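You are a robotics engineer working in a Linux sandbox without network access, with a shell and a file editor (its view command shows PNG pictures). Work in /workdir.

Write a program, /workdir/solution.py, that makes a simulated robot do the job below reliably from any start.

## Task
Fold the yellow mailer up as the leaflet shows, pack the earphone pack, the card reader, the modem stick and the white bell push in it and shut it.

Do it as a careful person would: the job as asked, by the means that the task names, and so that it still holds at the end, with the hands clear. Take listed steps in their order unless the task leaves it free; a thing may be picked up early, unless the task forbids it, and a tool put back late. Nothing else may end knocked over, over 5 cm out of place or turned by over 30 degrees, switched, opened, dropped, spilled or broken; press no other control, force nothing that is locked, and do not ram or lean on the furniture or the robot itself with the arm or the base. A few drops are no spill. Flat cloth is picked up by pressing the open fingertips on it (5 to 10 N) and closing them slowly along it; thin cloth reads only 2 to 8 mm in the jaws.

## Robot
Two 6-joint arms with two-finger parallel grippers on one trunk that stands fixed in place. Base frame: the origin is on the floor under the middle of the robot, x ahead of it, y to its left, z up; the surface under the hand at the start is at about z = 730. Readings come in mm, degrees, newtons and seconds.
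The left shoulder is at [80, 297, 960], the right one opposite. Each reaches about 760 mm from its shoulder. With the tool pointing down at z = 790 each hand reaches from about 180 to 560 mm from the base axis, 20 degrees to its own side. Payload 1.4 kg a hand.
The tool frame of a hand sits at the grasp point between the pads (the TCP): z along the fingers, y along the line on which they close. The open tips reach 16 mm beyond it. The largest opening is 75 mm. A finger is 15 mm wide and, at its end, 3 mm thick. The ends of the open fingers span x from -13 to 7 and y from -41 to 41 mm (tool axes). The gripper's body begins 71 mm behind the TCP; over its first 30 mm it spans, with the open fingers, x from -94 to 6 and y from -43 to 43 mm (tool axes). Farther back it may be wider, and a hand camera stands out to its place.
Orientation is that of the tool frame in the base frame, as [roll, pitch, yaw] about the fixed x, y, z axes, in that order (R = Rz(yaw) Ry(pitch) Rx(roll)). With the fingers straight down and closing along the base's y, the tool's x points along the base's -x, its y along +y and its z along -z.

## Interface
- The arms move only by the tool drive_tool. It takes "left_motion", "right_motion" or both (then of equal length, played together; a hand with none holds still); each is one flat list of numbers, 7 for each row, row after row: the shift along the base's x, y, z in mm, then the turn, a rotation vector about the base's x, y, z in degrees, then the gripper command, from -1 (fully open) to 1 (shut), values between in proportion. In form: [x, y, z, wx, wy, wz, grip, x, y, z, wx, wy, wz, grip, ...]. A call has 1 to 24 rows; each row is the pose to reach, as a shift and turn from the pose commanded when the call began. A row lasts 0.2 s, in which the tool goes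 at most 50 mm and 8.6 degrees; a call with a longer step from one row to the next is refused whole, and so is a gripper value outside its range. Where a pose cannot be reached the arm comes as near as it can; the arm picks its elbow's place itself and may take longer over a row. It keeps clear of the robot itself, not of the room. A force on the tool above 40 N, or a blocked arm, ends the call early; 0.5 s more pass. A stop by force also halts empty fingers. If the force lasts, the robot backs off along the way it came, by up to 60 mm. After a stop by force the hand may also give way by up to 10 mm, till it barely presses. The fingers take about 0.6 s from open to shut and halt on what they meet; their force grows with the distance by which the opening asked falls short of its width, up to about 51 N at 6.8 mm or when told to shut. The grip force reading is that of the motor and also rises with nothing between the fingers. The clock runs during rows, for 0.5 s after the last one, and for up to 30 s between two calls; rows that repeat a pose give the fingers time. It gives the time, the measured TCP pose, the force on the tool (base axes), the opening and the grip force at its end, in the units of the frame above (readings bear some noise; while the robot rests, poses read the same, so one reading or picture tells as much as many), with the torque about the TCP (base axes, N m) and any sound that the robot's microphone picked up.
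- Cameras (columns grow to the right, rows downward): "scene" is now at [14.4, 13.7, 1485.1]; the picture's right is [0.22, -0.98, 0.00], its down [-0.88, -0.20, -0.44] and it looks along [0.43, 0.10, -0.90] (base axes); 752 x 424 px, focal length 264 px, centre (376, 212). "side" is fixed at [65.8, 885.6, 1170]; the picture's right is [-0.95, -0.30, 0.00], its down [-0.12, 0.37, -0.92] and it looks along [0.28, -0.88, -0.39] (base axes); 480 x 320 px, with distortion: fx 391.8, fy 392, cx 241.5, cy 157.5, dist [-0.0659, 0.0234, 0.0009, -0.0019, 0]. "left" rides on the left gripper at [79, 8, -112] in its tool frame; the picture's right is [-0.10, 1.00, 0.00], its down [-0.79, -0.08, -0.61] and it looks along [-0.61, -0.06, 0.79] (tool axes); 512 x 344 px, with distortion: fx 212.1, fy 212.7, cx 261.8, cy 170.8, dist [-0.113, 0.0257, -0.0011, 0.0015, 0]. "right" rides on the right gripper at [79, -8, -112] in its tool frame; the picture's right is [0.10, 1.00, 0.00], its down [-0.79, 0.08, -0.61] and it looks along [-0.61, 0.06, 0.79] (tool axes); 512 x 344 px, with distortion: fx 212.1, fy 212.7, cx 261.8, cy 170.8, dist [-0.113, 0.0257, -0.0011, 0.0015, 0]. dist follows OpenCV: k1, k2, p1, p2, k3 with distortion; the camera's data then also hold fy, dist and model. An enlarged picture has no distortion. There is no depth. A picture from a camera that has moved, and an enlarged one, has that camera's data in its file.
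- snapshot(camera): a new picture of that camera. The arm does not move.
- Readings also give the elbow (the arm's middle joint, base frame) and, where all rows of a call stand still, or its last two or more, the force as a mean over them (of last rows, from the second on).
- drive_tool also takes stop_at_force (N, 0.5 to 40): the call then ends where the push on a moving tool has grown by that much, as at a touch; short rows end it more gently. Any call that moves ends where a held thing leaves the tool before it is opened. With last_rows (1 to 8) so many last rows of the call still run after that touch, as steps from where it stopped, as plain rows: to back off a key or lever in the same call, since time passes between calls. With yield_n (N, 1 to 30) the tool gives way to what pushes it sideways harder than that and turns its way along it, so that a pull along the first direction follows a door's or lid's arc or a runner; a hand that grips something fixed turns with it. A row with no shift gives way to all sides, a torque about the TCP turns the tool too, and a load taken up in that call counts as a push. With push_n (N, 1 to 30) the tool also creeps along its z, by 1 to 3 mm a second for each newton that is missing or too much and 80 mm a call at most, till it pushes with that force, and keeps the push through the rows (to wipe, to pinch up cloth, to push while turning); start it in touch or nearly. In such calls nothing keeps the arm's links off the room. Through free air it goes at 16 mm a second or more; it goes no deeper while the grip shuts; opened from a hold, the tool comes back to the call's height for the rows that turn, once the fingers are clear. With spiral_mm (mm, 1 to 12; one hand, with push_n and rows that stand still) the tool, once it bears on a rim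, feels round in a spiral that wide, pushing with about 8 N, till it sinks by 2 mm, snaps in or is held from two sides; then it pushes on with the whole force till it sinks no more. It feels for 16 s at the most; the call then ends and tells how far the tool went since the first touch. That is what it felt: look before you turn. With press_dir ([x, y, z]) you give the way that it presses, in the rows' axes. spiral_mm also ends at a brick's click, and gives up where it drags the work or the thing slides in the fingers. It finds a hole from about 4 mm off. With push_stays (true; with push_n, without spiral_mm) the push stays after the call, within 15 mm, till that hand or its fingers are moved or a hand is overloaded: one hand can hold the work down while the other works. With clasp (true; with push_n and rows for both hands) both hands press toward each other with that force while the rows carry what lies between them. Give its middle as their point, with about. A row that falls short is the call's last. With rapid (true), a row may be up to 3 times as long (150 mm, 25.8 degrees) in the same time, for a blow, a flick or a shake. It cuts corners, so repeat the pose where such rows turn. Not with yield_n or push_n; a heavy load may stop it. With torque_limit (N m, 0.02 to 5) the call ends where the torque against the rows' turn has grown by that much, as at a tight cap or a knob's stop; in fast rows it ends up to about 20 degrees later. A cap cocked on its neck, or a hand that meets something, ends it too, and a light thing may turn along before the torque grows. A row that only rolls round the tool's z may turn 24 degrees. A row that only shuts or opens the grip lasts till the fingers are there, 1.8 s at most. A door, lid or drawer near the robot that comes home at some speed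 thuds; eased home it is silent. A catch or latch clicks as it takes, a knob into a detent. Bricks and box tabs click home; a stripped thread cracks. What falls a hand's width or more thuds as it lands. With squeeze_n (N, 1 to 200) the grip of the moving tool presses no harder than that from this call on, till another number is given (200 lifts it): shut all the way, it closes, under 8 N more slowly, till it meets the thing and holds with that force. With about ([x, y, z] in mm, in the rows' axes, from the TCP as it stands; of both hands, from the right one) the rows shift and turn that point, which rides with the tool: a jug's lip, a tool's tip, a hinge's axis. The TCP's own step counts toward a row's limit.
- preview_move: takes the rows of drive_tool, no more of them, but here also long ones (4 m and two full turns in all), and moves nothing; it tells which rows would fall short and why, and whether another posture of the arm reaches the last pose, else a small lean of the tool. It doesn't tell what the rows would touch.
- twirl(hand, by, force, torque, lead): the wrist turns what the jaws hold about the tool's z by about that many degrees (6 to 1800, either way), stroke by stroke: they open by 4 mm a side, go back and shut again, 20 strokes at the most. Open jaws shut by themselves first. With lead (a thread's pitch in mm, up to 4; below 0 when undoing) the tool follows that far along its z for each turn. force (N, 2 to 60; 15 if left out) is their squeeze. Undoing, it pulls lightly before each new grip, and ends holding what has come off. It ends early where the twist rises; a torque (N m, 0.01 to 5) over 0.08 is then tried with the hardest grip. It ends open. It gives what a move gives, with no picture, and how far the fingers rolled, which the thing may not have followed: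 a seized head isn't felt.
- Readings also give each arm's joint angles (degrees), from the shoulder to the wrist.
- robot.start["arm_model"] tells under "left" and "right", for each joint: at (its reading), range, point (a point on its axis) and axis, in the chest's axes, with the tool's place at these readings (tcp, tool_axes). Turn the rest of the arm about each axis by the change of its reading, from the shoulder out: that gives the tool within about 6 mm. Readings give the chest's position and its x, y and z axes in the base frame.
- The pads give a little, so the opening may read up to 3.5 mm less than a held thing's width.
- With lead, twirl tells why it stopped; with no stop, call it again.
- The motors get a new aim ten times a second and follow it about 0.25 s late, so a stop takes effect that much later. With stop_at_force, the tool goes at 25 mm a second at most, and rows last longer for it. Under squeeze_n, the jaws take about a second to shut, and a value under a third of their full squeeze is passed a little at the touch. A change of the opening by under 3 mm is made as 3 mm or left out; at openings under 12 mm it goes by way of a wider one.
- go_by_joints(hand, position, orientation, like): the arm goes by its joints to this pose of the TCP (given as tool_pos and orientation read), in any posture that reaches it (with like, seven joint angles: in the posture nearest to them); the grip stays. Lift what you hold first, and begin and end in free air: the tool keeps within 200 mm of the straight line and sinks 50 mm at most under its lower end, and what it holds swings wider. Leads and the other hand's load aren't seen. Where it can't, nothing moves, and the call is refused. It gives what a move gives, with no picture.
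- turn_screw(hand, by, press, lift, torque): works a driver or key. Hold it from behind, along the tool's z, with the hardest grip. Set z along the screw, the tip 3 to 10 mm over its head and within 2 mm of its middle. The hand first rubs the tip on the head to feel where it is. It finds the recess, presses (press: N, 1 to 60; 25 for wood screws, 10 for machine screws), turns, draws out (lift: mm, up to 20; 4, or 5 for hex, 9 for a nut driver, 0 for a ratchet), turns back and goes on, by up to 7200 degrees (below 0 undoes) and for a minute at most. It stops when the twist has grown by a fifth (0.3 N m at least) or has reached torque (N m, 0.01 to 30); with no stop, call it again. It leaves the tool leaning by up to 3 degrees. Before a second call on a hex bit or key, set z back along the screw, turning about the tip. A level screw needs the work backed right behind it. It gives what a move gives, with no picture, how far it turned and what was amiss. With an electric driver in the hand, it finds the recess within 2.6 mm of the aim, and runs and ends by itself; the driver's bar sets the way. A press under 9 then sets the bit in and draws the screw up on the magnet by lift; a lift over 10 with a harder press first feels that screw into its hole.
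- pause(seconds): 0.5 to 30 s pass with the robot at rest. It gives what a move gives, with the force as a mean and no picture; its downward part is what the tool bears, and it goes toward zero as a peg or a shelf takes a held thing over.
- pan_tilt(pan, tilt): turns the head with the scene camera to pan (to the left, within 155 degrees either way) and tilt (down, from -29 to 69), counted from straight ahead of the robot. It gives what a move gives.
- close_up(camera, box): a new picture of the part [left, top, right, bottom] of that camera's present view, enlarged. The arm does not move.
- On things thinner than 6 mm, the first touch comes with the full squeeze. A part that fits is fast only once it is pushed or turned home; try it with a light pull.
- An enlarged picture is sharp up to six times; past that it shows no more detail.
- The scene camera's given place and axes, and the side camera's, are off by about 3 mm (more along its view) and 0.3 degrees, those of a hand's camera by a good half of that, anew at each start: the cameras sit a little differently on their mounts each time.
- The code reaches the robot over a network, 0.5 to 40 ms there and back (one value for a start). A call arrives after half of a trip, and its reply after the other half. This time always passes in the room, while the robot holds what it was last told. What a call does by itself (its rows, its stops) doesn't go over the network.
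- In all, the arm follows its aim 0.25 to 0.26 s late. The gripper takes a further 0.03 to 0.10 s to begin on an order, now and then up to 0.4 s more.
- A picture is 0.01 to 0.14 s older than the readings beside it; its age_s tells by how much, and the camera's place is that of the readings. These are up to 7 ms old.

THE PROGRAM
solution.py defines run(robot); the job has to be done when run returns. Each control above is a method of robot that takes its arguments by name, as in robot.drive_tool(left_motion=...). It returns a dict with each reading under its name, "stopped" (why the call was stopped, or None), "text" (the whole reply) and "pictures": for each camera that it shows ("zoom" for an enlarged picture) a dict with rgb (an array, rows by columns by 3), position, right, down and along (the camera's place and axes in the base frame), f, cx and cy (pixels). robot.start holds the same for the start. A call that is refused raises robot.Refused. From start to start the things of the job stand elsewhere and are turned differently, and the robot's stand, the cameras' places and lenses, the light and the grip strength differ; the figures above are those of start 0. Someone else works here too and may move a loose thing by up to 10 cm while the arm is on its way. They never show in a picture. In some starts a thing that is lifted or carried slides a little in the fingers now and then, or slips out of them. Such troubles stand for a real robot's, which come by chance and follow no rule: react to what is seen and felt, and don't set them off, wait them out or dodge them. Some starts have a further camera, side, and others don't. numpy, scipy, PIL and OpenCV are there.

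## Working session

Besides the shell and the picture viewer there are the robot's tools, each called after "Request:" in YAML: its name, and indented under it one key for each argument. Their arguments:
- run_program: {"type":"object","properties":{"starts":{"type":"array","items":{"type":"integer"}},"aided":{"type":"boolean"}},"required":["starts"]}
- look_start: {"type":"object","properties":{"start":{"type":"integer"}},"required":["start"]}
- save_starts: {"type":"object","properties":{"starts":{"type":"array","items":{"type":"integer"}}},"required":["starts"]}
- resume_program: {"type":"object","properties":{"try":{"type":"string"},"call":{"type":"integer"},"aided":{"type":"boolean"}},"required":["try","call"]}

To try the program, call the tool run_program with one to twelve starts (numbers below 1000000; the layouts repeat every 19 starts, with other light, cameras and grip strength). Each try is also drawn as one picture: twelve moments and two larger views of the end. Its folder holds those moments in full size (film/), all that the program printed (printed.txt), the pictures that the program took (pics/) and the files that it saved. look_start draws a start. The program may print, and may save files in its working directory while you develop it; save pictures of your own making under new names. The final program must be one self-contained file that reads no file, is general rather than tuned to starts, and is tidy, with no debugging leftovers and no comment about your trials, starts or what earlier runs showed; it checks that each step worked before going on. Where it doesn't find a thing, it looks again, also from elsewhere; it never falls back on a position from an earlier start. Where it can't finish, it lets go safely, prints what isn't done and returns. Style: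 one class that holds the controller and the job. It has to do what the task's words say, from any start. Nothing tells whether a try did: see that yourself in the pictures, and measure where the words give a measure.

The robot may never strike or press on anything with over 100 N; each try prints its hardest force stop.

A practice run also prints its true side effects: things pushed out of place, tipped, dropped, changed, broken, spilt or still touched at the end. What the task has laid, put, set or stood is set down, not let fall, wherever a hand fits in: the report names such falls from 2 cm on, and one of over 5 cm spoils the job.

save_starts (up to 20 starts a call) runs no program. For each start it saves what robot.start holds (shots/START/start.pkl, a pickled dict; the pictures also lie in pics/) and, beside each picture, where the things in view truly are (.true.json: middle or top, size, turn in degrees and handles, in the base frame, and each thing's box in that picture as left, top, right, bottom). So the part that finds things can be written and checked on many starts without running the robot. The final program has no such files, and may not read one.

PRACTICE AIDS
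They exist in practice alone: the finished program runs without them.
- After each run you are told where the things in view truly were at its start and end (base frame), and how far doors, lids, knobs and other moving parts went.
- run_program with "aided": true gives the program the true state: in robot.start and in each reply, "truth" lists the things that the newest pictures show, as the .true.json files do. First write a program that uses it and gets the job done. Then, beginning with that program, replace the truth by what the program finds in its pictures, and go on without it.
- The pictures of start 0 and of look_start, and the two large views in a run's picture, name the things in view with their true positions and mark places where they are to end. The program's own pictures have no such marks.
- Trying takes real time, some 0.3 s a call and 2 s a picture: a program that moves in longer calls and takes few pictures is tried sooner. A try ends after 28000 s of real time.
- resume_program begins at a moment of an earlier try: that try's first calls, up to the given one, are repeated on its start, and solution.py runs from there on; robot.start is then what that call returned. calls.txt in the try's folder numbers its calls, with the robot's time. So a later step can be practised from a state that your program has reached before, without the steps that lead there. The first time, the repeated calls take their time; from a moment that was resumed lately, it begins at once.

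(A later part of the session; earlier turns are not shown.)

```bash
cd /workdir && cat src/2_vision.py src/3_hands.py
```

```text
    # ------------------------------------------------------------------ seeing

    @staticmethod
    def with_colours(picture):
        picture = {key: np.array(value) if isinstance(value, list) else value for key, value in picture.items()}
        smooth = cv2.GaussianBlur(picture['rgb'].astype(np.float32), (0, 0), 0.7)
        yellow = (smooth[..., 0] + smooth[..., 1]) / 2 - smooth[..., 2]
        chroma = yellow / (smooth.mean(2) + 12)
        face = (chroma > 0.6) & (smooth[..., 1] > 0.55 * smooth[..., 0])
        return {**picture, 'smooth': smooth, 'yellow': yellow, 'chroma': chroma, 'value': smooth.max(2), 'face': face}

    def snapshot(self, camera):
        return self.with_colours(self.call('snapshot', camera=camera)['pictures'][camera])

    def trued(self, camera):
        """A picture with its camera where it has been found to be."""
        picture = self.snapshot(camera)
        if camera not in HANDS:
            return displaced(picture, self.scene_error, picture['position'])
        error = arm_errors(camera, self.read_joints(camera), camera=True) @ self.arm[camera]
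        return displaced(picture, error, self.read_tool(camera)[0])

    def enlarged(self, points):
        """A close picture from the head of the part of the table that holds these points."""
        pixels = project(self.scene, points)
        size = np.array(self.scene['rgb'].shape[1::-1])
        half = size * min(0.5, np.max(np.ptp(pixels, axis=0) / 2 / size))
        middle = np.clip((pixels.min(0) + pixels.max(0)) / 2, half, size - half)
        box = np.r_[middle - half, middle + half].round().astype(int).tolist()
        picture = self.with_colours(self.call('close_up', camera='scene', box=box)['pictures']['zoom'])
        return displaced(picture, self.scene_error, picture['position'])

    @staticmethod
    def from_above(picture, layer, xs, ys, height):
        grid = np.stack([*np.meshgrid(xs, ys, indexing='ij'), np.full((len(xs), len(ys)), TABLE + height)], -1)
        return sample(picture[layer], project(picture, grid))

    def find_blank(self, picture):
        """The flat blank's rough pose, by matching its shape with what is yellow."""
        cell, half = 5.0, 66
        xs, ys = np.arange(-250, 1000, cell), np.arange(-700, 700, cell)
        chroma, value = (np.nan_to_num(self.from_above(picture, layer, xs, ys, CARD)) for layer in ('chroma', 'value'))
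        seen = np.where((chroma > 0.42) & (value > 90), 1, np.where(value > 70, -1, -0.2)).astype(np.float32)
        found = []
        for yaw in range(-90, 91, 3):
            shape = np.zeros((2 * half + 1,) * 2, np.uint8)
            for panel in PANELS.values():
                corners = panel.outline @ rz(yaw)[:2, :2].T / cell + half
                cv2.fillPoly(shape, [(corners[:, ::-1] * 16).astype(np.int32)], 1, shift=4)
            template = 2 * shape.astype(np.float32) - cv2.dilate(shape, np.ones((9, 9), np.uint8))
            _, score, _, (column, row) = cv2.minMaxLoc(cv2.matchTemplate(seen, template, cv2.TM_CCORR))
            found.append((score / shape.sum(), xs[row + half], ys[column + half], yaw))
        score, *pose = max(found)
        return np.array(pose) if score > 0.5 else None

    @staticmethod
    def yellow_edges(picture, pixels, normals, reach):
        """How far along each normal the yellow ends, and whether it does."""
        steps = np.arange(-reach - 3, reach + 3.01, 0.5)
        lines = pixels[:, None] + steps[None, :, None] * normals[:, None]
        yellow, chroma, value = (sample(picture[layer], lines) for layer in ('yellow', 'chroma', 'value'))
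        slope, steps = np.nan_to_num(yellow[:, 5:-7] - yellow[:, 7:-5]), steps[6:-6]
        border = (chroma[:, :-12] > 0.42) & (chroma[:, 12:] < 0.25) & (value[:, 12:] > 0.35 * value[:, :-12])
        score = np.where(border, slope, 0) * np.exp(-0.5 * (steps / (reach + 1)) ** 2)
        best, rows = score.argmax(1), np.arange(len(pixels))
        found = (score[rows, best] > 8) & (best > 0) & (best < len(steps) - 1)
        best = np.clip(best, 1, len(steps) - 2)
        before, peak, after = (slope[rows, best + k] for k in (-1, 0, 1))
        fine = np.clip((before - after) / 2 / np.minimum(before - 2 * peak + after, -1e-6), -1, 1)
        return steps[best] + fine / 2, found

    def fit_flat(self, picture, model, spread, reaches):
        """Fit the flat blank's edge. model(x) gives the camera and the pose; returns x, its information, the points met."""
        edge = blank_rim(5)
        points, outward = np.c_[edge[:, :2], np.full(len(edge), CARD)], np.c_[edge[:, 2:], np.zeros(len(edge))]

        def pixels(x, shift=0):
            camera, pose = model(x)
            return project(camera, (points + shift) @ rz(pose[2]).T + [pose[0], pose[1], TABLE])

        x, prior = np.zeros(len(spread)), np.diag(np.array(spread, float) ** -2)
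        for reach in reaches:
            at = pixels(x)
            normals = (pixels(x, np.cross([0, 0, 1], outward)) - at)[:, ::-1] * [1, -1]
            normals *= (np.sign(np.sum((pixels(x, outward) - at) * normals, 1)) / np.linalg.norm(normals, axis=1))[:, None]
            gaps, found = self.yellow_edges(picture, at, normals, reach)
            jacobian = np.stack([np.sum((pixels(x + 0.05 * e) - at) * normals, 1) / 0.05 for e in np.eye(len(x))], 1)[found]
            gaps, step = gaps[found], np.zeros(len(x))
            for _ in range(6):
                weights = 1 / (1 + ((gaps - jacobian @ step) / (0.2 * reach + 0.2)) ** 2) / (0.25 * reach + 0.5) ** 2
                information = jacobian.T @ (jacobian * weights[:, None]) + prior
                step = np.linalg.solve(information, jacobian.T @ (weights * gaps) - prior @ x)
            x = x + step
        return x, information, int(np.sum(np.abs(gaps - jacobian @ step) < 1))

    def survey(self):
        """Find the flat blank and make it the mark that the head camera is trued by."""
        for pan, tilt in ((0, 62), (15, 55), (-15, 55)):
            self.call('pan_tilt', pan=pan, tilt=tilt)
            self.scene, self.scene_error = self.snapshot('scene'), np.zeros(6)
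            rough = self.find_blank(self.scene)
            if rough is None:
                continue
            edge = blank_rim(20)
            picture = self.enlarged(np.c_[edge[:, :2] + 30 * edge[:, 2:], np.zeros(len(edge))] @ rz(rough[2]).T
                                    + [rough[0], rough[1], TABLE])
            x, _, met = self.fit_flat(picture, lambda x: (displaced(picture, x[3:], picture['position']), rough + x[:3]),
                                      [30, 30, 10, 3, 3, 4, 0.4, 0.4, 0.4], (16, 10, 6, 4, 2, 2))
            if met > 120:
                self.pose, self.scene_error = rough + x[:3], x[3:]
                self.ignore_decoys()
                return
        raise Unfinished('the mailer was not found')

    def ignore_decoys(self):
        """Blank out the robot's own body and whatever else is yellow, such as the drawings on the leaflet."""
        picture = displaced(self.scene, self.scene_error, self.scene['position'])
        apart = cv2.dilate(drawing(picture, self.pose, self.angles), np.ones((11, 11))) == BARE
        self.ignored = cv2.dilate(np.uint8(apart & picture['face']), np.ones((5, 5)))
        cv2.fillPoly(self.ignored, [project(picture, OWN_BODY).astype(np.int32)], 1)

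    def calibrate(self):
        """Learn from the hand cameras' views of the flat blank where the hands really are."""
        views = [((330, 50, 60), (-90, 0, 35)), ((400, 90, 60), (0, 10, 30)), ((440, 70, 90), (-70, 10, 20)),
                 ((350, 60, 70), (-30, -10, 0)), ((300, 230, 70), (-50, 0, 10)), ((380, 200, 70), (-15, 45, 30)),
                 ((470, 220, 80), (-100, -10, 25)), ((290, 210, 90), (-5, 12, 0))]
        seen = {hand: [] for hand in HANDS}
        middle = np.array([0, self.pose[1] / 2, 0])
        for index in range(len(views)):
            self.move({hand: self.aim(hand, *views[(index + 4 * (hand == RIGHT)) % len(views)], FULL, pose=middle)
                       for hand in HANDS}, speed=2, wait=1)
            for hand in HANDS:
                picture, joints, place = self.snapshot(hand), self.read_joints(hand), self.read_tool(hand)[0]
                errors = arm_errors(hand, joints, camera=True)
                guess = errors @ self.arm[hand]
                x, information, met = self.fit_flat(picture, lambda x: (displaced(picture, guess + x, place), self.pose),
                                                    [15] * 3 + [5] * 3, (30, 20, 12, 8, 5, 3, 2, 2))
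                self.note('view', hand, index, guess + x, x, met)
                if met > 50:
                    noise = 0.3 * np.linalg.inv(information) + np.diag([1.0] * 3 + [0.25] * 3) ** 2
                    seen[hand].append((errors, guess + x, np.linalg.inv(noise)))
                    self.arm[hand] = self.fit_arm(seen[hand])
        for hand in HANDS:
            if len(seen[hand]) < 4:
                raise Unfinished(f'the {hand} hand camera does not show the mailer')

    @staticmethod
    def fit_arm(views):
        weights = np.ones(len(views))
        for _ in range(5):
            normal = sum(k * a.T @ w @ a for k, (a, y, w) in zip(weights, views)) + np.diag(ARM_PRIOR ** -2.0)
            fit = np.linalg.solve(normal, sum(k * a.T @ w @ y for k, (a, y, w) in zip(weights, views)))
            weights = [1 / (1 + (y - a @ fit) @ w @ (y - a @ fit) / 30) for a, y, w in views]
        return fit

    def with_kinds(self, picture):
        """Sort the pixels by what they show of the mailer."""
        face = picture['face']
        step = cv2.morphologyEx(np.log(picture['value'] + 20), cv2.MORPH_GRADIENT, np.ones((3, 3))) > 0.13
        dull = (picture['chroma'] > -0.03) | (picture['value'] < 45)
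        near = cv2.dilate(face.astype(np.uint8), np.ones((9, 9))) > 0
        kinds = np.select([face & step, face, dull & near], [STEP, FACE, CUT], BARE).astype(np.uint8)
        views = displaced(self.scene, self.scene_error, self.scene['position']), picture
        warp = cv2.getPerspectiveTransform(*(np.float32(project(view, OWN_BODY)) for view in views))
        kinds[cv2.warpPerspective(self.ignored, warp, kinds.shape[::-1]) > 0] = HIDDEN
        return {**picture, 'kinds': kinds}

    def fit_mailer(self, picture):
        """The pose and fold angles that explain the picture best, and the part of the mailer that is not seen there.

        What is hidden stays as expected.
        """
        expected = {**dict(zip(('x', 'y', 'yaw'), self.pose)), **self.angles}

        def cost(state):
            surprise = sum(np.log1p(((state[name] - angle) / 6) ** 2) for name, angle in self.angles.items())
            return misfit(picture, (state['x'], state['y'], state['yaw']), state) + 15 * surprise

        def jump(state, changes):
            return min([state] + [state | change for change in changes], key=cost)

        def descend(state, ways, steps):
            least = cost(state)
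            for step, way, sign in itertools.product(steps, ways, (1, -1)):
                while True:
                    tried = state | {name: state[name] + sign * step * part for name, part in way.items()}
                    if not -9 < tried['lid'] < 93 or (value := cost(tried)) >= least:
                        break
                    state, least = tried, value
            return state

        def loose(state):
            folded = [hand for hand in HANDS if state[f'{hand} outer'] > 30]
            sprung = [f'{hand} {part}' for hand in folded for part in ('outer', 'inner') if state[f'{hand} outer'] < 80]
            ears = [f'{hand} {wall} ear' for hand in HANDS for wall in ('front', 'back') if hand not in folded]
            walls = ['back', 'front', 'lid'][:2 + (state['back'] > 50)]
            return walls + sprung + ears if sprung + ears else ['lid', 'flap', 'left wing', 'right wing']

        shifts = [{'x': 1}, {'y': 1}, {'yaw': 0.5}]
        guesses = [[{}] + side_states(hand)[::6] * int(30 < expected[f'{hand} outer'] < 80) for hand in HANDS]
        state = min((descend(expected | left | right, shifts, (24, 12, 6)) for left, right in itertools.product(*guesses)), key=cost)
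        for steps in ((24, 12, 6, 3), (4, 2), (2, 1, 0.5)):
            state = descend(state, shifts, steps)
            for hand in HANDS:
                if expected[f'{hand} top']:
                    state = jump(state, side_states(hand))
            for name in loose(state):
                if not name.endswith(('outer', 'inner')):
                    state = jump(state, [{name: angle} for angle in range(0, 94 if name == 'lid' else 106, 3)])
            if 'flap' in loose(state):
                state = jump(state, [{'lid': lid, 'flap': flap} for lid in range(0, 91, 6) for flap in range(-40, 91, 10)])
                trades = [{'lid': 1, 'flap': 2}, {'lid': 1, 'flap': -2}, {'x': 1, 'lid': 0.5}]
            else:
                trades = [{'x': 1, 'front': -1, 'back': 0.3}] + [{'back': 1, 'lid': -1.4}] * ('lid' in loose(state))
            state = descend(state, shifts + [{name: 1} for name in loose(state)] + trades, steps[-3:])
        pose = np.array([state.pop(name) for name in ('x', 'y', 'yaw')])
        return pose, state, np.mean(picture['kinds'][drawing(picture, pose, state) == FACE] == BARE)

    def look(self):
        """See how the mailer lies and how far each of its flaps is folded."""
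        for margin in (55, 160, 55):
            corners = np.vstack([PANELS[name].outline @ turn[:, :2].T + shift
                                 for name, (turn, shift) in panel_frames(self.pose, self.angles).items()])
            picture = self.enlarged(np.vstack([corners + margin * (X + Y), corners - margin * (X + Y)]))
            pose, self.angles, doubt = self.fit_mailer(self.with_kinds(picture))
            moved, self.pose = np.linalg.norm(pose - self.pose), pose
            self.note('look', picture, doubt)
            if moved < 50 and doubt < 0.25:
                return
    # ------------------------------------------------------------------ ways of handling card

    @staticmethod
    def raised(aim, height):
        return aim._replace(point=aim.point + height * Z, force=np.zeros(3))

    @staticmethod
    def backed_off(aim, distance):
        return aim._replace(point=aim.point - distance * aim.rotation[:, 2], force=np.zeros(3))

    @staticmethod
    def above(aim, distance):
        """Backed off along the fingers, but no nearer to the robot's own body."""
        way = np.maximum(-distance * aim.rotation[:, 2], [0, -np.inf, 0])
        return aim._replace(point=aim.point + way, force=np.zeros(3))

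    def standing_on(self, aim):
        """The aim raised so that the lowest corner of the fingertips, not their middle, comes to its height."""
        return self.raised(aim, 6.5 * abs(aim.rotation[2, 0]) + (aim.opening / 2 + 3) * abs(aim.rotation[2, 1]))

    def settle(self, *hands, within=3, most=5):
        """Lean harder toward the aims until the fingertips have got there, as seen from above."""
        given = {hand: self.aims[hand].force for hand in hands}
        for _ in range(4):
            misses = {hand: self.miss(hand) * [1, 1, 0] for hand in hands}
            if max(np.linalg.norm(miss) for miss in misses.values()) < within:
                break
            self.move({hand: self.aims[hand]._replace(
                force=np.clip(self.aims[hand].force + 0.25 * miss, given[hand] - most, given[hand] + most))
                for hand, miss in misses.items()}, speed=0.3)

    def press(self, aims, push):
        """Come down gently and press toward the table."""
        self.move({hand: [self.above(aim, 110), self.above(aim, 30), self.raised(aim, 10)]
                   for hand, aim in aims.items()}, speed=2)
        self.move({hand: self.raised(aim, -2) for hand, aim in aims.items()}, speed=0.2)
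        self.move({hand: aim._replace(force=-push * Z) for hand, aim in aims.items()}, speed=0.6)

    def hold(self, hand, x, y, angles, opening=0):
        self.press({hand: self.standing_on(self.aim(hand, (x, y, CARD), angles, opening))}, 19)
        self.st(hand, 'hold')

    def braced(self, hand, path, holding):
        """Paths for both hands: one works, and the other pushes back from where it holds the mailer."""
        return {hand: path, OTHER[hand]: [holding._replace(force=holding.force - 0.75 * aim.force * [1, 1, 0]) for aim in path]}

    def let_go(self, *hands):
        aims = {hand: self.aims[hand] for hand in hands}
        self.move({hand: [aim._replace(force=aim.force * part) for part in (0.5, 0.2)]
                   + [self.raised(aim, 6), self.above(aim, 30), self.above(aim, 110)] for hand, aim in aims.items()})

    def shut_on_card(self, hand, aim):
        self.move({hand: aim._replace(opening=0)}, wait=4)
        if self.now[hand + '_opening'] < 1:
            raise Unfinished('the fingers closed beside the card')

    def pinch(self, hand, aim):
        """Come along a wall from its free edge and take it by its faces."""
        aim = aim._replace(opening=36)
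        self.move({hand: [self.above(aim, 130), self.backed_off(aim, 55)]}, speed=2)
        self.move({hand: aim})
        self.shut_on_card(hand, aim)

    def unpinch(self, hand):
        aim = self.raised(self.aims[hand], 0)
        self.move({hand: aim}, speed=0.5)
        self.move({hand: aim._replace(opening=30)}, wait=2)
        self.move({hand: [self.backed_off(self.aims[hand], 50), self.above(self.aims[hand], 100)]})

    def crease(self, hand, fold, keys, push, opening=0, finger=0):
        """Fold a flap right over with a fingertip, keep it there until the crease has set, and let it come back.

        keys: rows of the fold's angle, the fingertip's distance from the crease and the hand's three angles.
        """
        keys = np.array(keys, float)

        def aim(angle, lead=(0, 0)):
            radius, *angles = (np.interp(angle, keys[:, 0], column) for column in keys.T[1:])
            point, along, inward = on_flap(fold, angle, radius)
            return self.aim(hand, point, angles, opening, finger, lead[0] * along + lead[1] * inward)

        first, last = keys[[0, -1], 0]
        self.move({hand: [self.above(aim(first), 110), self.above(aim(first), 40)]}, speed=2)
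        self.move({hand: aim(first)})
        lead, asked, wanted, reached = np.array([0, push], float), first, first + 25, [-180] * 3
        for _ in range(16):
            self.move({hand: [aim(key, lead) for key in keys[:, 0] if asked < key < wanted] + [aim(wanted, lead)]}, speed=0.7)
            out, up = np.array([fold.outward, fold.up]) @ (self.tip(hand, finger) - fold.point)
            radius = np.hypot(out, up)
            angle = (np.degrees(np.arctan2(up, out) + CARD / 2 / radius) + 90) % 360 - 90
            if angle > last - 3 or angle < reached[-3] + 4:
                break
            reached.append(angle)
            miss = np.array([np.interp(wanted, keys[:, 0], keys[:, 1]) - radius, radius * np.radians(wanted - angle)])
            lead, asked, wanted = np.clip(lead + 0.12 * miss, [-3, 0], [3, 2 * push + 2]), wanted, min(angle + 20, last + 2)
        self.st(hand, 'creased %.0f r%.0f %s' % (angle, radius, lead), finger)
        self.call('pause', seconds=6)
        self.move({hand: [aim(back) for back in np.linspace(angle, angle / 2 - 8, 6)]}, speed=0.8)
        self.move({hand: self.backed_off(self.aims[hand], 100)}, speed=1.5)

    def park(self, *hands):
        self.move({hand: self.parked(hand) for hand in hands}, speed=2)
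        for hand in self.adrift.intersection(hands):
            self.rest_exactly(hand)

    def clear_hands(self):
        """Let go of the mailer wherever the hands are, and take them away."""
        for hand in sorted(HANDS, key=lambda hand: -self.true_tool(hand)[0][2]):
            aim = self.aims[hand]
            if self.now[hand + '_opening'] > 1:
                aim = aim._replace(opening=max(aim.opening, self.now[hand + '_opening'] + 6, 24))
            for path in ([self.raised(aim, 2)] * 3 + [self.above(aim, 45)], self.raised(self.above(aim, 70), 60)):
                with contextlib.suppress(Unfinished):
                    self.move({hand: path}, squeeze_n=200)
        self.park(*HANDS)

    def until(self, done, step, what, tries=3):
        """Do a step, and do it again if the camera does not show that it has worked."""
        for _ in range(tries):
            if done():
                return
            try:
                step()
                self.park(*HANDS)
            except Unfinished as trouble:
                print(f'{what}: {trouble}')
                self.clear_hands()
            self.look()
        if not done():
            raise Unfinished(f'{what} did not work')
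```

```bash
cd /workdir && cat src/4_walls.py src/5_sides.py
```

```text
    # ------------------------------------------------------------------ the front and back walls and their ears

    def slide(self, pose):
        """Carry the flat blank over the table, with a fingertip in the notch at each side of its waist."""
        start = self.pose

        def spot(hand, part):
            x, y, yaw = start + part * (pose - start)
            return (rz(yaw) @ [135, 126 * SIDE[hand], 0] + [x, y, 1]) * [1, SIDE[hand], 1]

        def aim(hand, part, drag=0):
            way = unit(spot(hand, part + 0.1) - spot(hand, part))
            yaw = max(SIDE[hand] * (start + part * (pose - start))[2] - 105, -112)
            tilt = 12 * unit(spot(hand, 1) - spot(hand, 0))[0]
            return self.aim(hand, spot(hand, part) + 2 * drag * way, (yaw, tilt, 5), force=drag * way - 4 * Z, pose=np.zeros(3))

        self.press({hand: aim(hand, 0) for hand in HANDS}, 4)
        self.st(LEFT, 'landed'); self.st(RIGHT, 'landed')
        self.adrift.update(HANDS)
        self.move({hand: [aim(hand, part, 5) for part in np.linspace(0, 1, 5)] for hand in HANDS}, speed=0.16, push_n=2)
        self.pose = pose
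        self.st(LEFT, 'slid'); self.st(RIGHT, 'slid')
        self.settle(*HANDS, within=14)
        self.st(LEFT, 'settled'); self.st(RIGHT, 'settled')
        self.let_go(*HANDS)

    def lay_out_pose(self):
        """The nearest pose in which a hand gets at the blank's front edge. Where the table is short, it lies aslant."""
        def nearest(yaw):
            return 232 + 134 * cos(yaw) - 7 * sin(abs(yaw))

        def depth(yaw):
            return 297 * cos(yaw) + 72 * sin(abs(yaw))

        x, y, yaw = self.pose
        self.room = max(self.room, x + depth(yaw))
        if nearest(yaw) - 10 < x < 435 + abs(yaw) and abs(y) < 85:
            return self.pose
        yaw = np.copysign(next((a for a in np.arange(abs(yaw), 50) if nearest(a) + depth(a) <= self.room), 50), yaw)
        return np.array([np.clip(x, nearest(yaw), 410 + abs(yaw)), np.clip(y, -60, 60), yaw])

    def swing_pose(self):
        return np.clip(self.room - 300, 302, WORK_POSE[0]), 0, 0

    def lay_out(self):
        self.until(lambda: self.lay_out_pose() is self.pose, lambda: self.slide(self.lay_out_pose()), 'laying out the blank', 6)

    def pry_front(self, hand, push):
        """Lift the front edge by the grip of a pad on it, so far that the back crease keeps it off the table."""
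        def aim(angle, out=0, push=0, lift=0):
            point, along, inward = on_flap(base_fold(80), angle, 185.8 + out)
            return self.aim(hand, point, (-90, -4 - 0.7 * angle, 0), 65, -1, lift * inward - push * along)

        holding = self.aims[OTHER[hand]]
        self.move({hand: [self.raised(aim(0, -10), 100), self.raised(aim(0, 8), 12)]}, speed=2)
        self.move({hand: [aim(0, 8), aim(0, 8, 0, -3)]}, speed=0.3)
        self.st(hand, 'table', -1)
        self.move(self.braced(hand, [aim(0, 0, 6, -4)], holding), speed=0.3)
        for down in (8, 12, 16, 20):
            self.move(self.braced(hand, [aim(0, 0, 6, -down)], holding), speed=0.3)
            self.st(hand, 'down %d' % down, -1)
            if self.tip(hand, -1)[2] < 0.3:
                break
        self.move(self.braced(hand, [aim(0, 0, push, -down)], holding), speed=0.35, wait=1)
        self.st(hand, 'pushed %d' % push, -1)
        self.move(self.braced(hand, [aim(0, 0, push, -2), aim(1, 0, push), aim(5, 0, push, 1), aim(12, 0, push, 1.5)], holding),
                  speed=0.17)
        self.st(hand, 'lift', -1)
        if np.linalg.norm(self.tip(hand, -1) - base_fold(80).point) < 168:
            self.move(self.braced(hand, [self.raised(self.aims[hand], 30)], holding))
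            raise Unfinished('the edge slipped off the finger')
        self.move(self.braced(hand, [aim(angle, 0, push, 1.5) for angle in (20, 27, 34)], holding), speed=0.2)
        self.st(hand, 'lift', -1)
        self.move(self.braced(hand, [aim(26, 0, 0.8 * push), aim(18, 0, 0.5 * push), aim(13, 0, 1), aim(11, 14)], holding),
                  speed=0.5)
        self.st(hand, 'off', -1)

    def on_front(self, hand, base, wall, push=0, y=45, pose=None, lean=20):
        """A pinch on the front wall, with the base swung up about the back crease and the wall at this angle to the table."""
        hinge = on_flap(base_fold(y), base, 123, -CARD / 2)[0]
        point = on_flap(Fold(hinge, -X, Z), wall, 35, -CARD / 2)[0]
        return self.aim(hand, point, (-90, wall - 90, lean), force=-push * Z, pose=pose)

    def lift_front(self, hand, push):
        """Get a finger under the front edge, take the front wall by its faces and stand it up."""
        def hook(angle, tilt, depth, opening, push=0, out=0):
            point, along, inward = on_flap(base_fold(76), angle, 185.8 + out)
            aim = self.aim(hand, point, (-90, -tilt, 20), opening, -1, push * (cos(tilt) * X + sin(tilt) * Z))
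            return self.backed_off(aim, -depth)._replace(force=aim.force)

        self.hold(OTHER[hand], 108, 25, (-90, 12, 35))
        if self.angles['back'] < 7:
            self.pry_front(hand, push)
        else:
            self.move({hand: [self.raised(hook(12, 20, 16, 45), 90), self.raised(hook(12, 20, 16, 45, out=14), 40)]}, speed=2)
        self.move({hand: [hook(12, 20, 16, 45, out=14), hook(5.5, 20, 16, 45, out=14), hook(5.5, 20, 16, 45),
                          hook(6.5, 20, 16, 45, 2.5)]}, speed=0.6)
        self.st(hand, 'hook', -1)
        self.move({hand: [hook(13, 32, 20, 36, 3), hook(20, 44, 25, 28, 3), hook(27, 54, 29, 20, 2.5)]}, speed=0.6)
        self.st(hand, 'shelf', -1)
        self.shut_on_card(hand, self.on_front(hand, 26, 34, -2, 66))
        self.st(hand, 'pinched')
        self.angles.update(front=50, back=10)
        self.move({hand: [self.on_front(hand, base, wall, push, 66)
                          for base, wall, push in ((23, 52, 0), (16, 70, 2), (8, 84, 3), (0, 92, 4))]}, speed=0.7)
        self.st(hand, 'stood')
        self.let_go(OTHER[hand])
        self.park(OTHER[hand])

    def carry(self, hand, pose, y):
        """Take the mailer to another pose by the pinch on its front wall, which is lifted just off the table."""
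        start, self.pose = self.pose, np.array(pose, float)
        lift = np.clip(self.tip(hand)[2] - 30, 4, 14)
        self.move({hand: [self.raised(self.on_front(hand, 0, 90, 0, y, start + part * (self.pose - start)), lift)
                          for part in np.linspace(0, 1, 5)]}, speed=0.7)
        self.settle(hand)
        self.move({hand: self.raised(self.aims[hand], -9)._replace(force=self.aims[hand].force)}, speed=0.2)
        self.st(hand, 'carried')

    def start_walls(self, hand, push):
        """Break in the front crease, and the back crease by swinging the base up against the held back wall."""
        if self.angles['front'] < 35:
            self.lift_front(hand, push)
        else:
            self.pinch(hand, self.on_front(hand, 0, max(self.angles['front'], 62), 0, 66))
        self.carry(hand, self.swing_pose(), 66)
        self.hold(OTHER[hand], 108, 25, (-90, 12, 35))
        self.move({hand: [self.on_front(hand, base, 90, 0, 66) for base in (15, 30, 45, 60, 73, 85)]}, wait=8)
        self.st(hand, 'swung')
        self.angles.update(front=56, back=28)
        self.move({hand: [self.on_front(hand, base, 90, 0, 66) for base in (70, 55, 40, 28)]})
        self.st(hand, 'eased')
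        self.let_go(OTHER[hand])
        self.park(OTHER[hand])
        self.move({hand: self.on_front(hand, 12, 90, 0, 66)}, speed=0.7)
        self.move({hand: self.on_front(hand, 0, 90, 1, 66)}, speed=0.2)
        self.carry(hand, WORK_POSE, 66)
        self.move({hand: [self.on_front(hand, 0, wall, 3, 66) for wall in (100, 110, 110, 110, 90, 62)]})
        self.unpinch(hand)

    def crease_back(self):
        """Push the back wall over by the root of a wing, where the finger is clear of the lid."""
        self.hold(RIGHT, 0, 195, (-90, 0, 35), FULL)
        first = min(self.angles['back'] - 11, 36)
        self.angles['back'] = 78
        self.crease(LEFT, wall_fold(1, 104), [(first, 184, -90, 2, 45), (first + 2, 160, -90, 2, 45), (40, 156, -90, 4, 45),
                                              (90, 150, -90, 4, 40), (141, 135, -90, 5, 40)], 1.5, 55, 1)
        self.let_go(RIGHT)

    def crease_front(self):
        self.hold(RIGHT, 14, 62, (-90, -4, 35))
        first = min(self.angles['front'] - 25, 45)
        self.angles['front'] = 80
        self.crease(LEFT, wall_fold(-1, 50), [(first, 56, -90, -12, 20), (60, 50, -90, -12, 20), (142, 48, -90, -7, 20)], 5, 35, -1)
        self.let_go(RIGHT)

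    def fold_ears(self, hand):
        self.hold(OTHER[hand], 0, 195, (-90, 0, 35), FULL)
        for wall, end, height, keys in (
                ('front', -1, 27, [(-25, 48, -90, 0, 50), (20, 52, -90, 0, 50), (60, 52, -90, 0, 45),
                                   (100, 46, -90, 0, 30), (156, 42, -90, 5, 15)]),
                ('back', 1, 40, [(-25, 45, -90, -10, 60), (40, 45, -90, -15, 55), (158, 42, -90, -20, 10)])):
            name = f'{hand} {wall} ear'
            if self.angles[name] < 80:
                self.angles[name] = 90
                self.crease(hand, ear_fold(end, self.angles[wall], height), keys, 1.5)
        self.let_go(OTHER[hand])

    def raise_walls(self):
        def start():
            if self.angles['front'] < 35:
                self.lay_out()
            self.mark('slid')
            self.start_walls(LEFT if self.pose[2] < 0 else RIGHT, next(pushes) + abs(self.pose[2]) / 25)

        pushes = itertools.cycle((13.2, 14.7, 12))
        self.until(lambda: self.angles['front'] > 35 and self.angles['back'] > 17, start, 'starting the walls', 7)
        self.mark('started')
        self.until(lambda: self.angles['back'] > 65, self.crease_back, 'creasing the back wall')
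        self.until(lambda: self.angles['front'] > 70, self.crease_front, 'creasing the front wall')

    def turn_in_ears(self):
        for hand in HANDS:
            self.until(lambda: min(self.angles[f'{hand} {wall} ear'] for wall in ('front', 'back')) >= 80,
                       lambda: self.fold_ears(hand), f'folding the {hand} ears')

    # ------------------------------------------------------------------ the double side walls

    def under_side(self, hand, angle, radius, opening=0, tilt=58):
        """The upper finger behind the whole side flap, which stands at this angle."""
        part = np.clip((angle - 20) / 60, 0, 1)
        point = on_flap(SIDE_FOLD, angle, radius, 3)[0] + (8 + 7 * part) * X
        return self.aim(hand, point, (0, tilt, 28 + 7 * part), opening, -1)

    def rolling(self, hand, turn, inward=0):
        """One finger on the outer wall and one on the inner wall, which is rolled over by this angle."""
        top = min(turn, 90)
        upper = on_flap(Fold(np.array([15, 98.2 - 6.8 * sin(top), 64.8 + 6.8 * cos(top)]), Z, -Y), turn,
                        np.interp(turn, [45, 180], [42, 52]))[0]
        _, out, up = np.array([15, 100, min(48, upper[2])]) - upper
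        force = (0, -3.5 * max(cos(turn), 0) - inward, -3 * sin(turn) - 2 * (turn > 100))
        return self.aim(hand, upper, (0, np.degrees(np.arctan2(-up, out)), 35), np.hypot(out, up), -1, force)

    def on_side(self, hand, opening=0, push=0, height=20):
        """The jaws astride the double wall. At a height of 11 the palm bears on its top."""
        return self.aim(hand, (23, 95.5, height), (0, 0, 42), opening, force=-push * Z)

    def check_clamp(self, hand):
        if not 6 < self.now[hand + '_opening'] < 14:
            raise Unfinished(f'the {hand} side wall is not between the jaws')

    def lift_side(self, hand, lifting):
        """While the other hand lifts the mailer, slip a finger under the side flap, and stand the flap up."""
        holder = OTHER[hand]
        self.move({holder: [lifting(0), lifting(0.5), lifting(1)]}, speed=0.6)
        self.st(holder, 'lifted')
        beside = self.under_side(hand, 8, 155)
        self.move({hand: [self.raised(beside, 100), beside]}, speed=1.5)
        self.move({hand: self.under_side(hand, 11, 117)})
        self.move({hand: [self.under_side(hand, 15, 116), self.under_side(hand, 20, 114)],
                   holder: [lifting(0.5), lifting(0.12)]}, speed=0.6)
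        self.move({holder: [lifting(0), lifting(0)._replace(force=-10 * Z)]}, speed=0.2)
        self.st(holder, 'down')
        self.pose = self.pose - self.miss(holder) * [1, 1, 0]
        path = [self.under_side(hand, *key) for key in ((40, 112, 10), (60, 110, 35, 60), (80, 111, 60, 64), (92, 112, 70, 64))]
        return path + [self.rolling(hand, turn) for turn in (30, 42, 54)]

    def start_side(self, hand, lifting):
        """Stand a side's outer wall up and begin to roll the rest over. Returns how far it is rolled."""
        outer, top, inner = (self.angles[f'{hand} {part}'] for part in ('outer', 'top', 'inner'))
        if outer < 30:
            turn, path = 54, self.lift_side(hand, lifting)
        else:
            turn = np.clip(top + inner + 8, 54, 115)
            behind = self.aim(hand, on_flap(SIDE_FOLD, outer - 12, 48)[0] + 15 * X, (0, 60, 35), 70, 1)
            self.move({hand: [self.raised(self.backed_off(behind, 70), 70), self.backed_off(behind, 60)]}, speed=2)
            path = [behind, self.rolling(hand, 45, 5), self.rolling(hand, turn - 15, 5), self.rolling(hand, turn, 1)]
        self.angles.update({f'{hand} outer': 51, f'{hand} top': 40, f'{hand} inner': 60})
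        for leg in (path[:3], path[3:]):
            self.move(self.braced(hand, leg, lifting(0)._replace(force=-12 * Z)), speed=0.65)
            self.st(hand, 'miss %.0f' % np.linalg.norm(self.miss(hand)), -1)
            if np.linalg.norm(self.miss(hand)) > 25:
                raise Unfinished(f'the {hand} side has caught on something')
        self.st(hand, 'b%d' % turn, -1)
        return turn

    def first_side(self, hand):
        """Roll one side over its ears and keep it clamped, so that it holds the front and back walls upright."""
        helper = OTHER[hand]
        self.pinch(helper, self.on_front(helper, 0, self.angles['front'], lean=36))
        turn = self.start_side(hand, lambda part: self.raised(self.on_front(helper, 20 * part, 89 + 10 * part, lean=36), 10 * part))
        self.unpinch(helper)
        behind, upright = (self.aim(helper, on_flap(wall_fold(1, 104), angle, 130)[0], (-90, 4, 40), 55, 1)
                           for angle in (min(self.angles['back'] - 12, 58), 97))
        over = behind._replace(point=self.aims[helper].point + [0, 110 * SIDE[helper], 90])
        self.move({helper: [over, self.backed_off(behind, 110)]}, speed=2)
        self.move({helper: [behind, self.raised(between(behind, upright, 0.5), 8), upright]}, speed=0.8)
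        self.st(helper, 'back', 1)
        self.move({hand: [self.rolling(hand, turn) for turn in np.linspace(turn, 170, 10)]}, speed=0.4)
        self.st(hand, 'b170', 1)
        self.move({hand: self.on_side(hand, push=5)}, wait=6, squeeze_n=14)
        away = between(behind, upright, 0.6)
        self.move({helper: [away, self.backed_off(away, 110), over]}, speed=1.5)
        self.st(hand, 'clamped')
        self.check_clamp(hand)
        self.pinch(helper, self.on_front(helper, 0, 83, 0, 66))
        self.move({helper: self.on_front(helper, 0, 92, 8, 66)}, speed=0.4, wait=3)
        self.move({hand: self.on_side(hand)}, wait=6, squeeze_n=200)
        self.st(hand, 'squeezed')
        self.unpinch(helper)

    def second_side(self, hand):
        """Roll the other side over while the first one serves as the handle."""
        holder = OTHER[hand]
        self.pose = self.pose - self.miss(holder) * [0.3, 1, 0]
        x, _, height = self.tip(holder)
        turn = self.start_side(hand, lambda part: self.aim(holder, (x, 95.5, height + 22 * part), (0, 4 * part, 42)))
        self.move(self.braced(hand, [self.rolling(hand, turn) for turn in np.linspace(turn, 180, 11)],
                              self.aims[holder]._replace(force=-12 * Z)), speed=0.5)
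        self.st(hand, 'b180', -1)
        self.move({hand: self.aim(hand, (15, 95, 13), (0, 0, 35), force=-4 * Z)}, wait=5)
        self.st(hand, 'squeezed')
        self.check_clamp(hand)

    def seat(self, hands, clicks):
        """Press on each wall's top with the palm while the jaws bring its tabs over the slots, until so many have clicked.

        The tabs go down only once the jaws no longer clamp the wall.
        """
        for (opening, push), hand in itertools.product(((0, 12), (0, 14), (9.3, 14), (0, 16), (8.3, 16), (7.3, 16)), hands):
            if self.clicks >= clicks:
                break
            self.move({hand: [self.on_side(hand, 0, 0, 22), self.on_side(hand, 16.5, 0, 18)]}, wait=3, squeeze_n=24)
            for keys, speed, wait in ((((16.5, 6),), 0.3, 1), (((opening, 6),), 1, 7), (((opening, push),), 0.4, 1),
                                      (((16.5, push),), 1, 5), (((16.5, 3), (0, 3)), 0.4, 6)):
                self.move({hand: [self.on_side(hand, *key, 11) for key in keys]}, speed=speed, wait=wait)
            self.st(hand, 'seat %d' % push)
        self.move({hand: self.on_side(hand, 16.5, 3, 11) for hand in HANDS}, speed=0.4, wait=4, squeeze_n=200)
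        for hand in hands:
            self.move({hand: self.on_side(hand, 16.5, 14, 11)}, speed=0.3, wait=2)
            self.move({hand: self.on_side(hand, 16.5, 3, 11)}, speed=0.5)
            self.st(hand, 'home')

    def side_stands(self, hand):
        return self.angles[f'{hand} outer'] > 80 and self.angles[f'{hand} top'] + self.angles[f'{hand} inner'] > 160

    def roll_sides(self):
        first = max(HANDS, key=lambda hand: (self.side_stands(hand), self.angles[f'{hand} outer'] < 30))
        loose = [hand for hand in (OTHER[first], first) if not self.side_stands(hand)]
        clicks = self.clicks + TABS * len(loose)
        if first in loose:
            self.first_side(first)
        else:
            self.pinch(first, self.on_side(first))
        self.mark('first')
        self.second_side(OTHER[first])
        self.mark('second')
        self.seat(loose, clicks)
        self.angles.update({f'{hand} {part}': 90 for hand in HANDS for part in ('outer', 'top', 'inner')}, front=90, back=90)
        self.move({hand: self.on_side(hand, 30, 0, 15) for hand in HANDS}, speed=0.5, wait=3)
        self.move({hand: self.aim(hand, (0, 95, 110), (0, 0, 30), 30) for hand in HANDS})

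    def place_box(self, pose):
        """Carry the box to a pose unless it stands near enough."""
        def move_box():
            hand = LEFT if self.pose[1] > 0 else RIGHT
            self.pinch(hand, self.on_front(hand, 0, self.angles['front'], 0, 22))
            self.carry(hand, pose, 22)
            self.unpinch(hand)

        self.until(lambda: np.all(np.abs(self.pose - pose) < (16, 30, 7)), move_box, 'placing the box')

    def raise_sides(self):
        def step():
            self.place_box(WORK_POSE)
            self.roll_sides()

        self.until(lambda: all(map(self.side_stands, HANDS)), step, 'rolling the side walls', 4)
```

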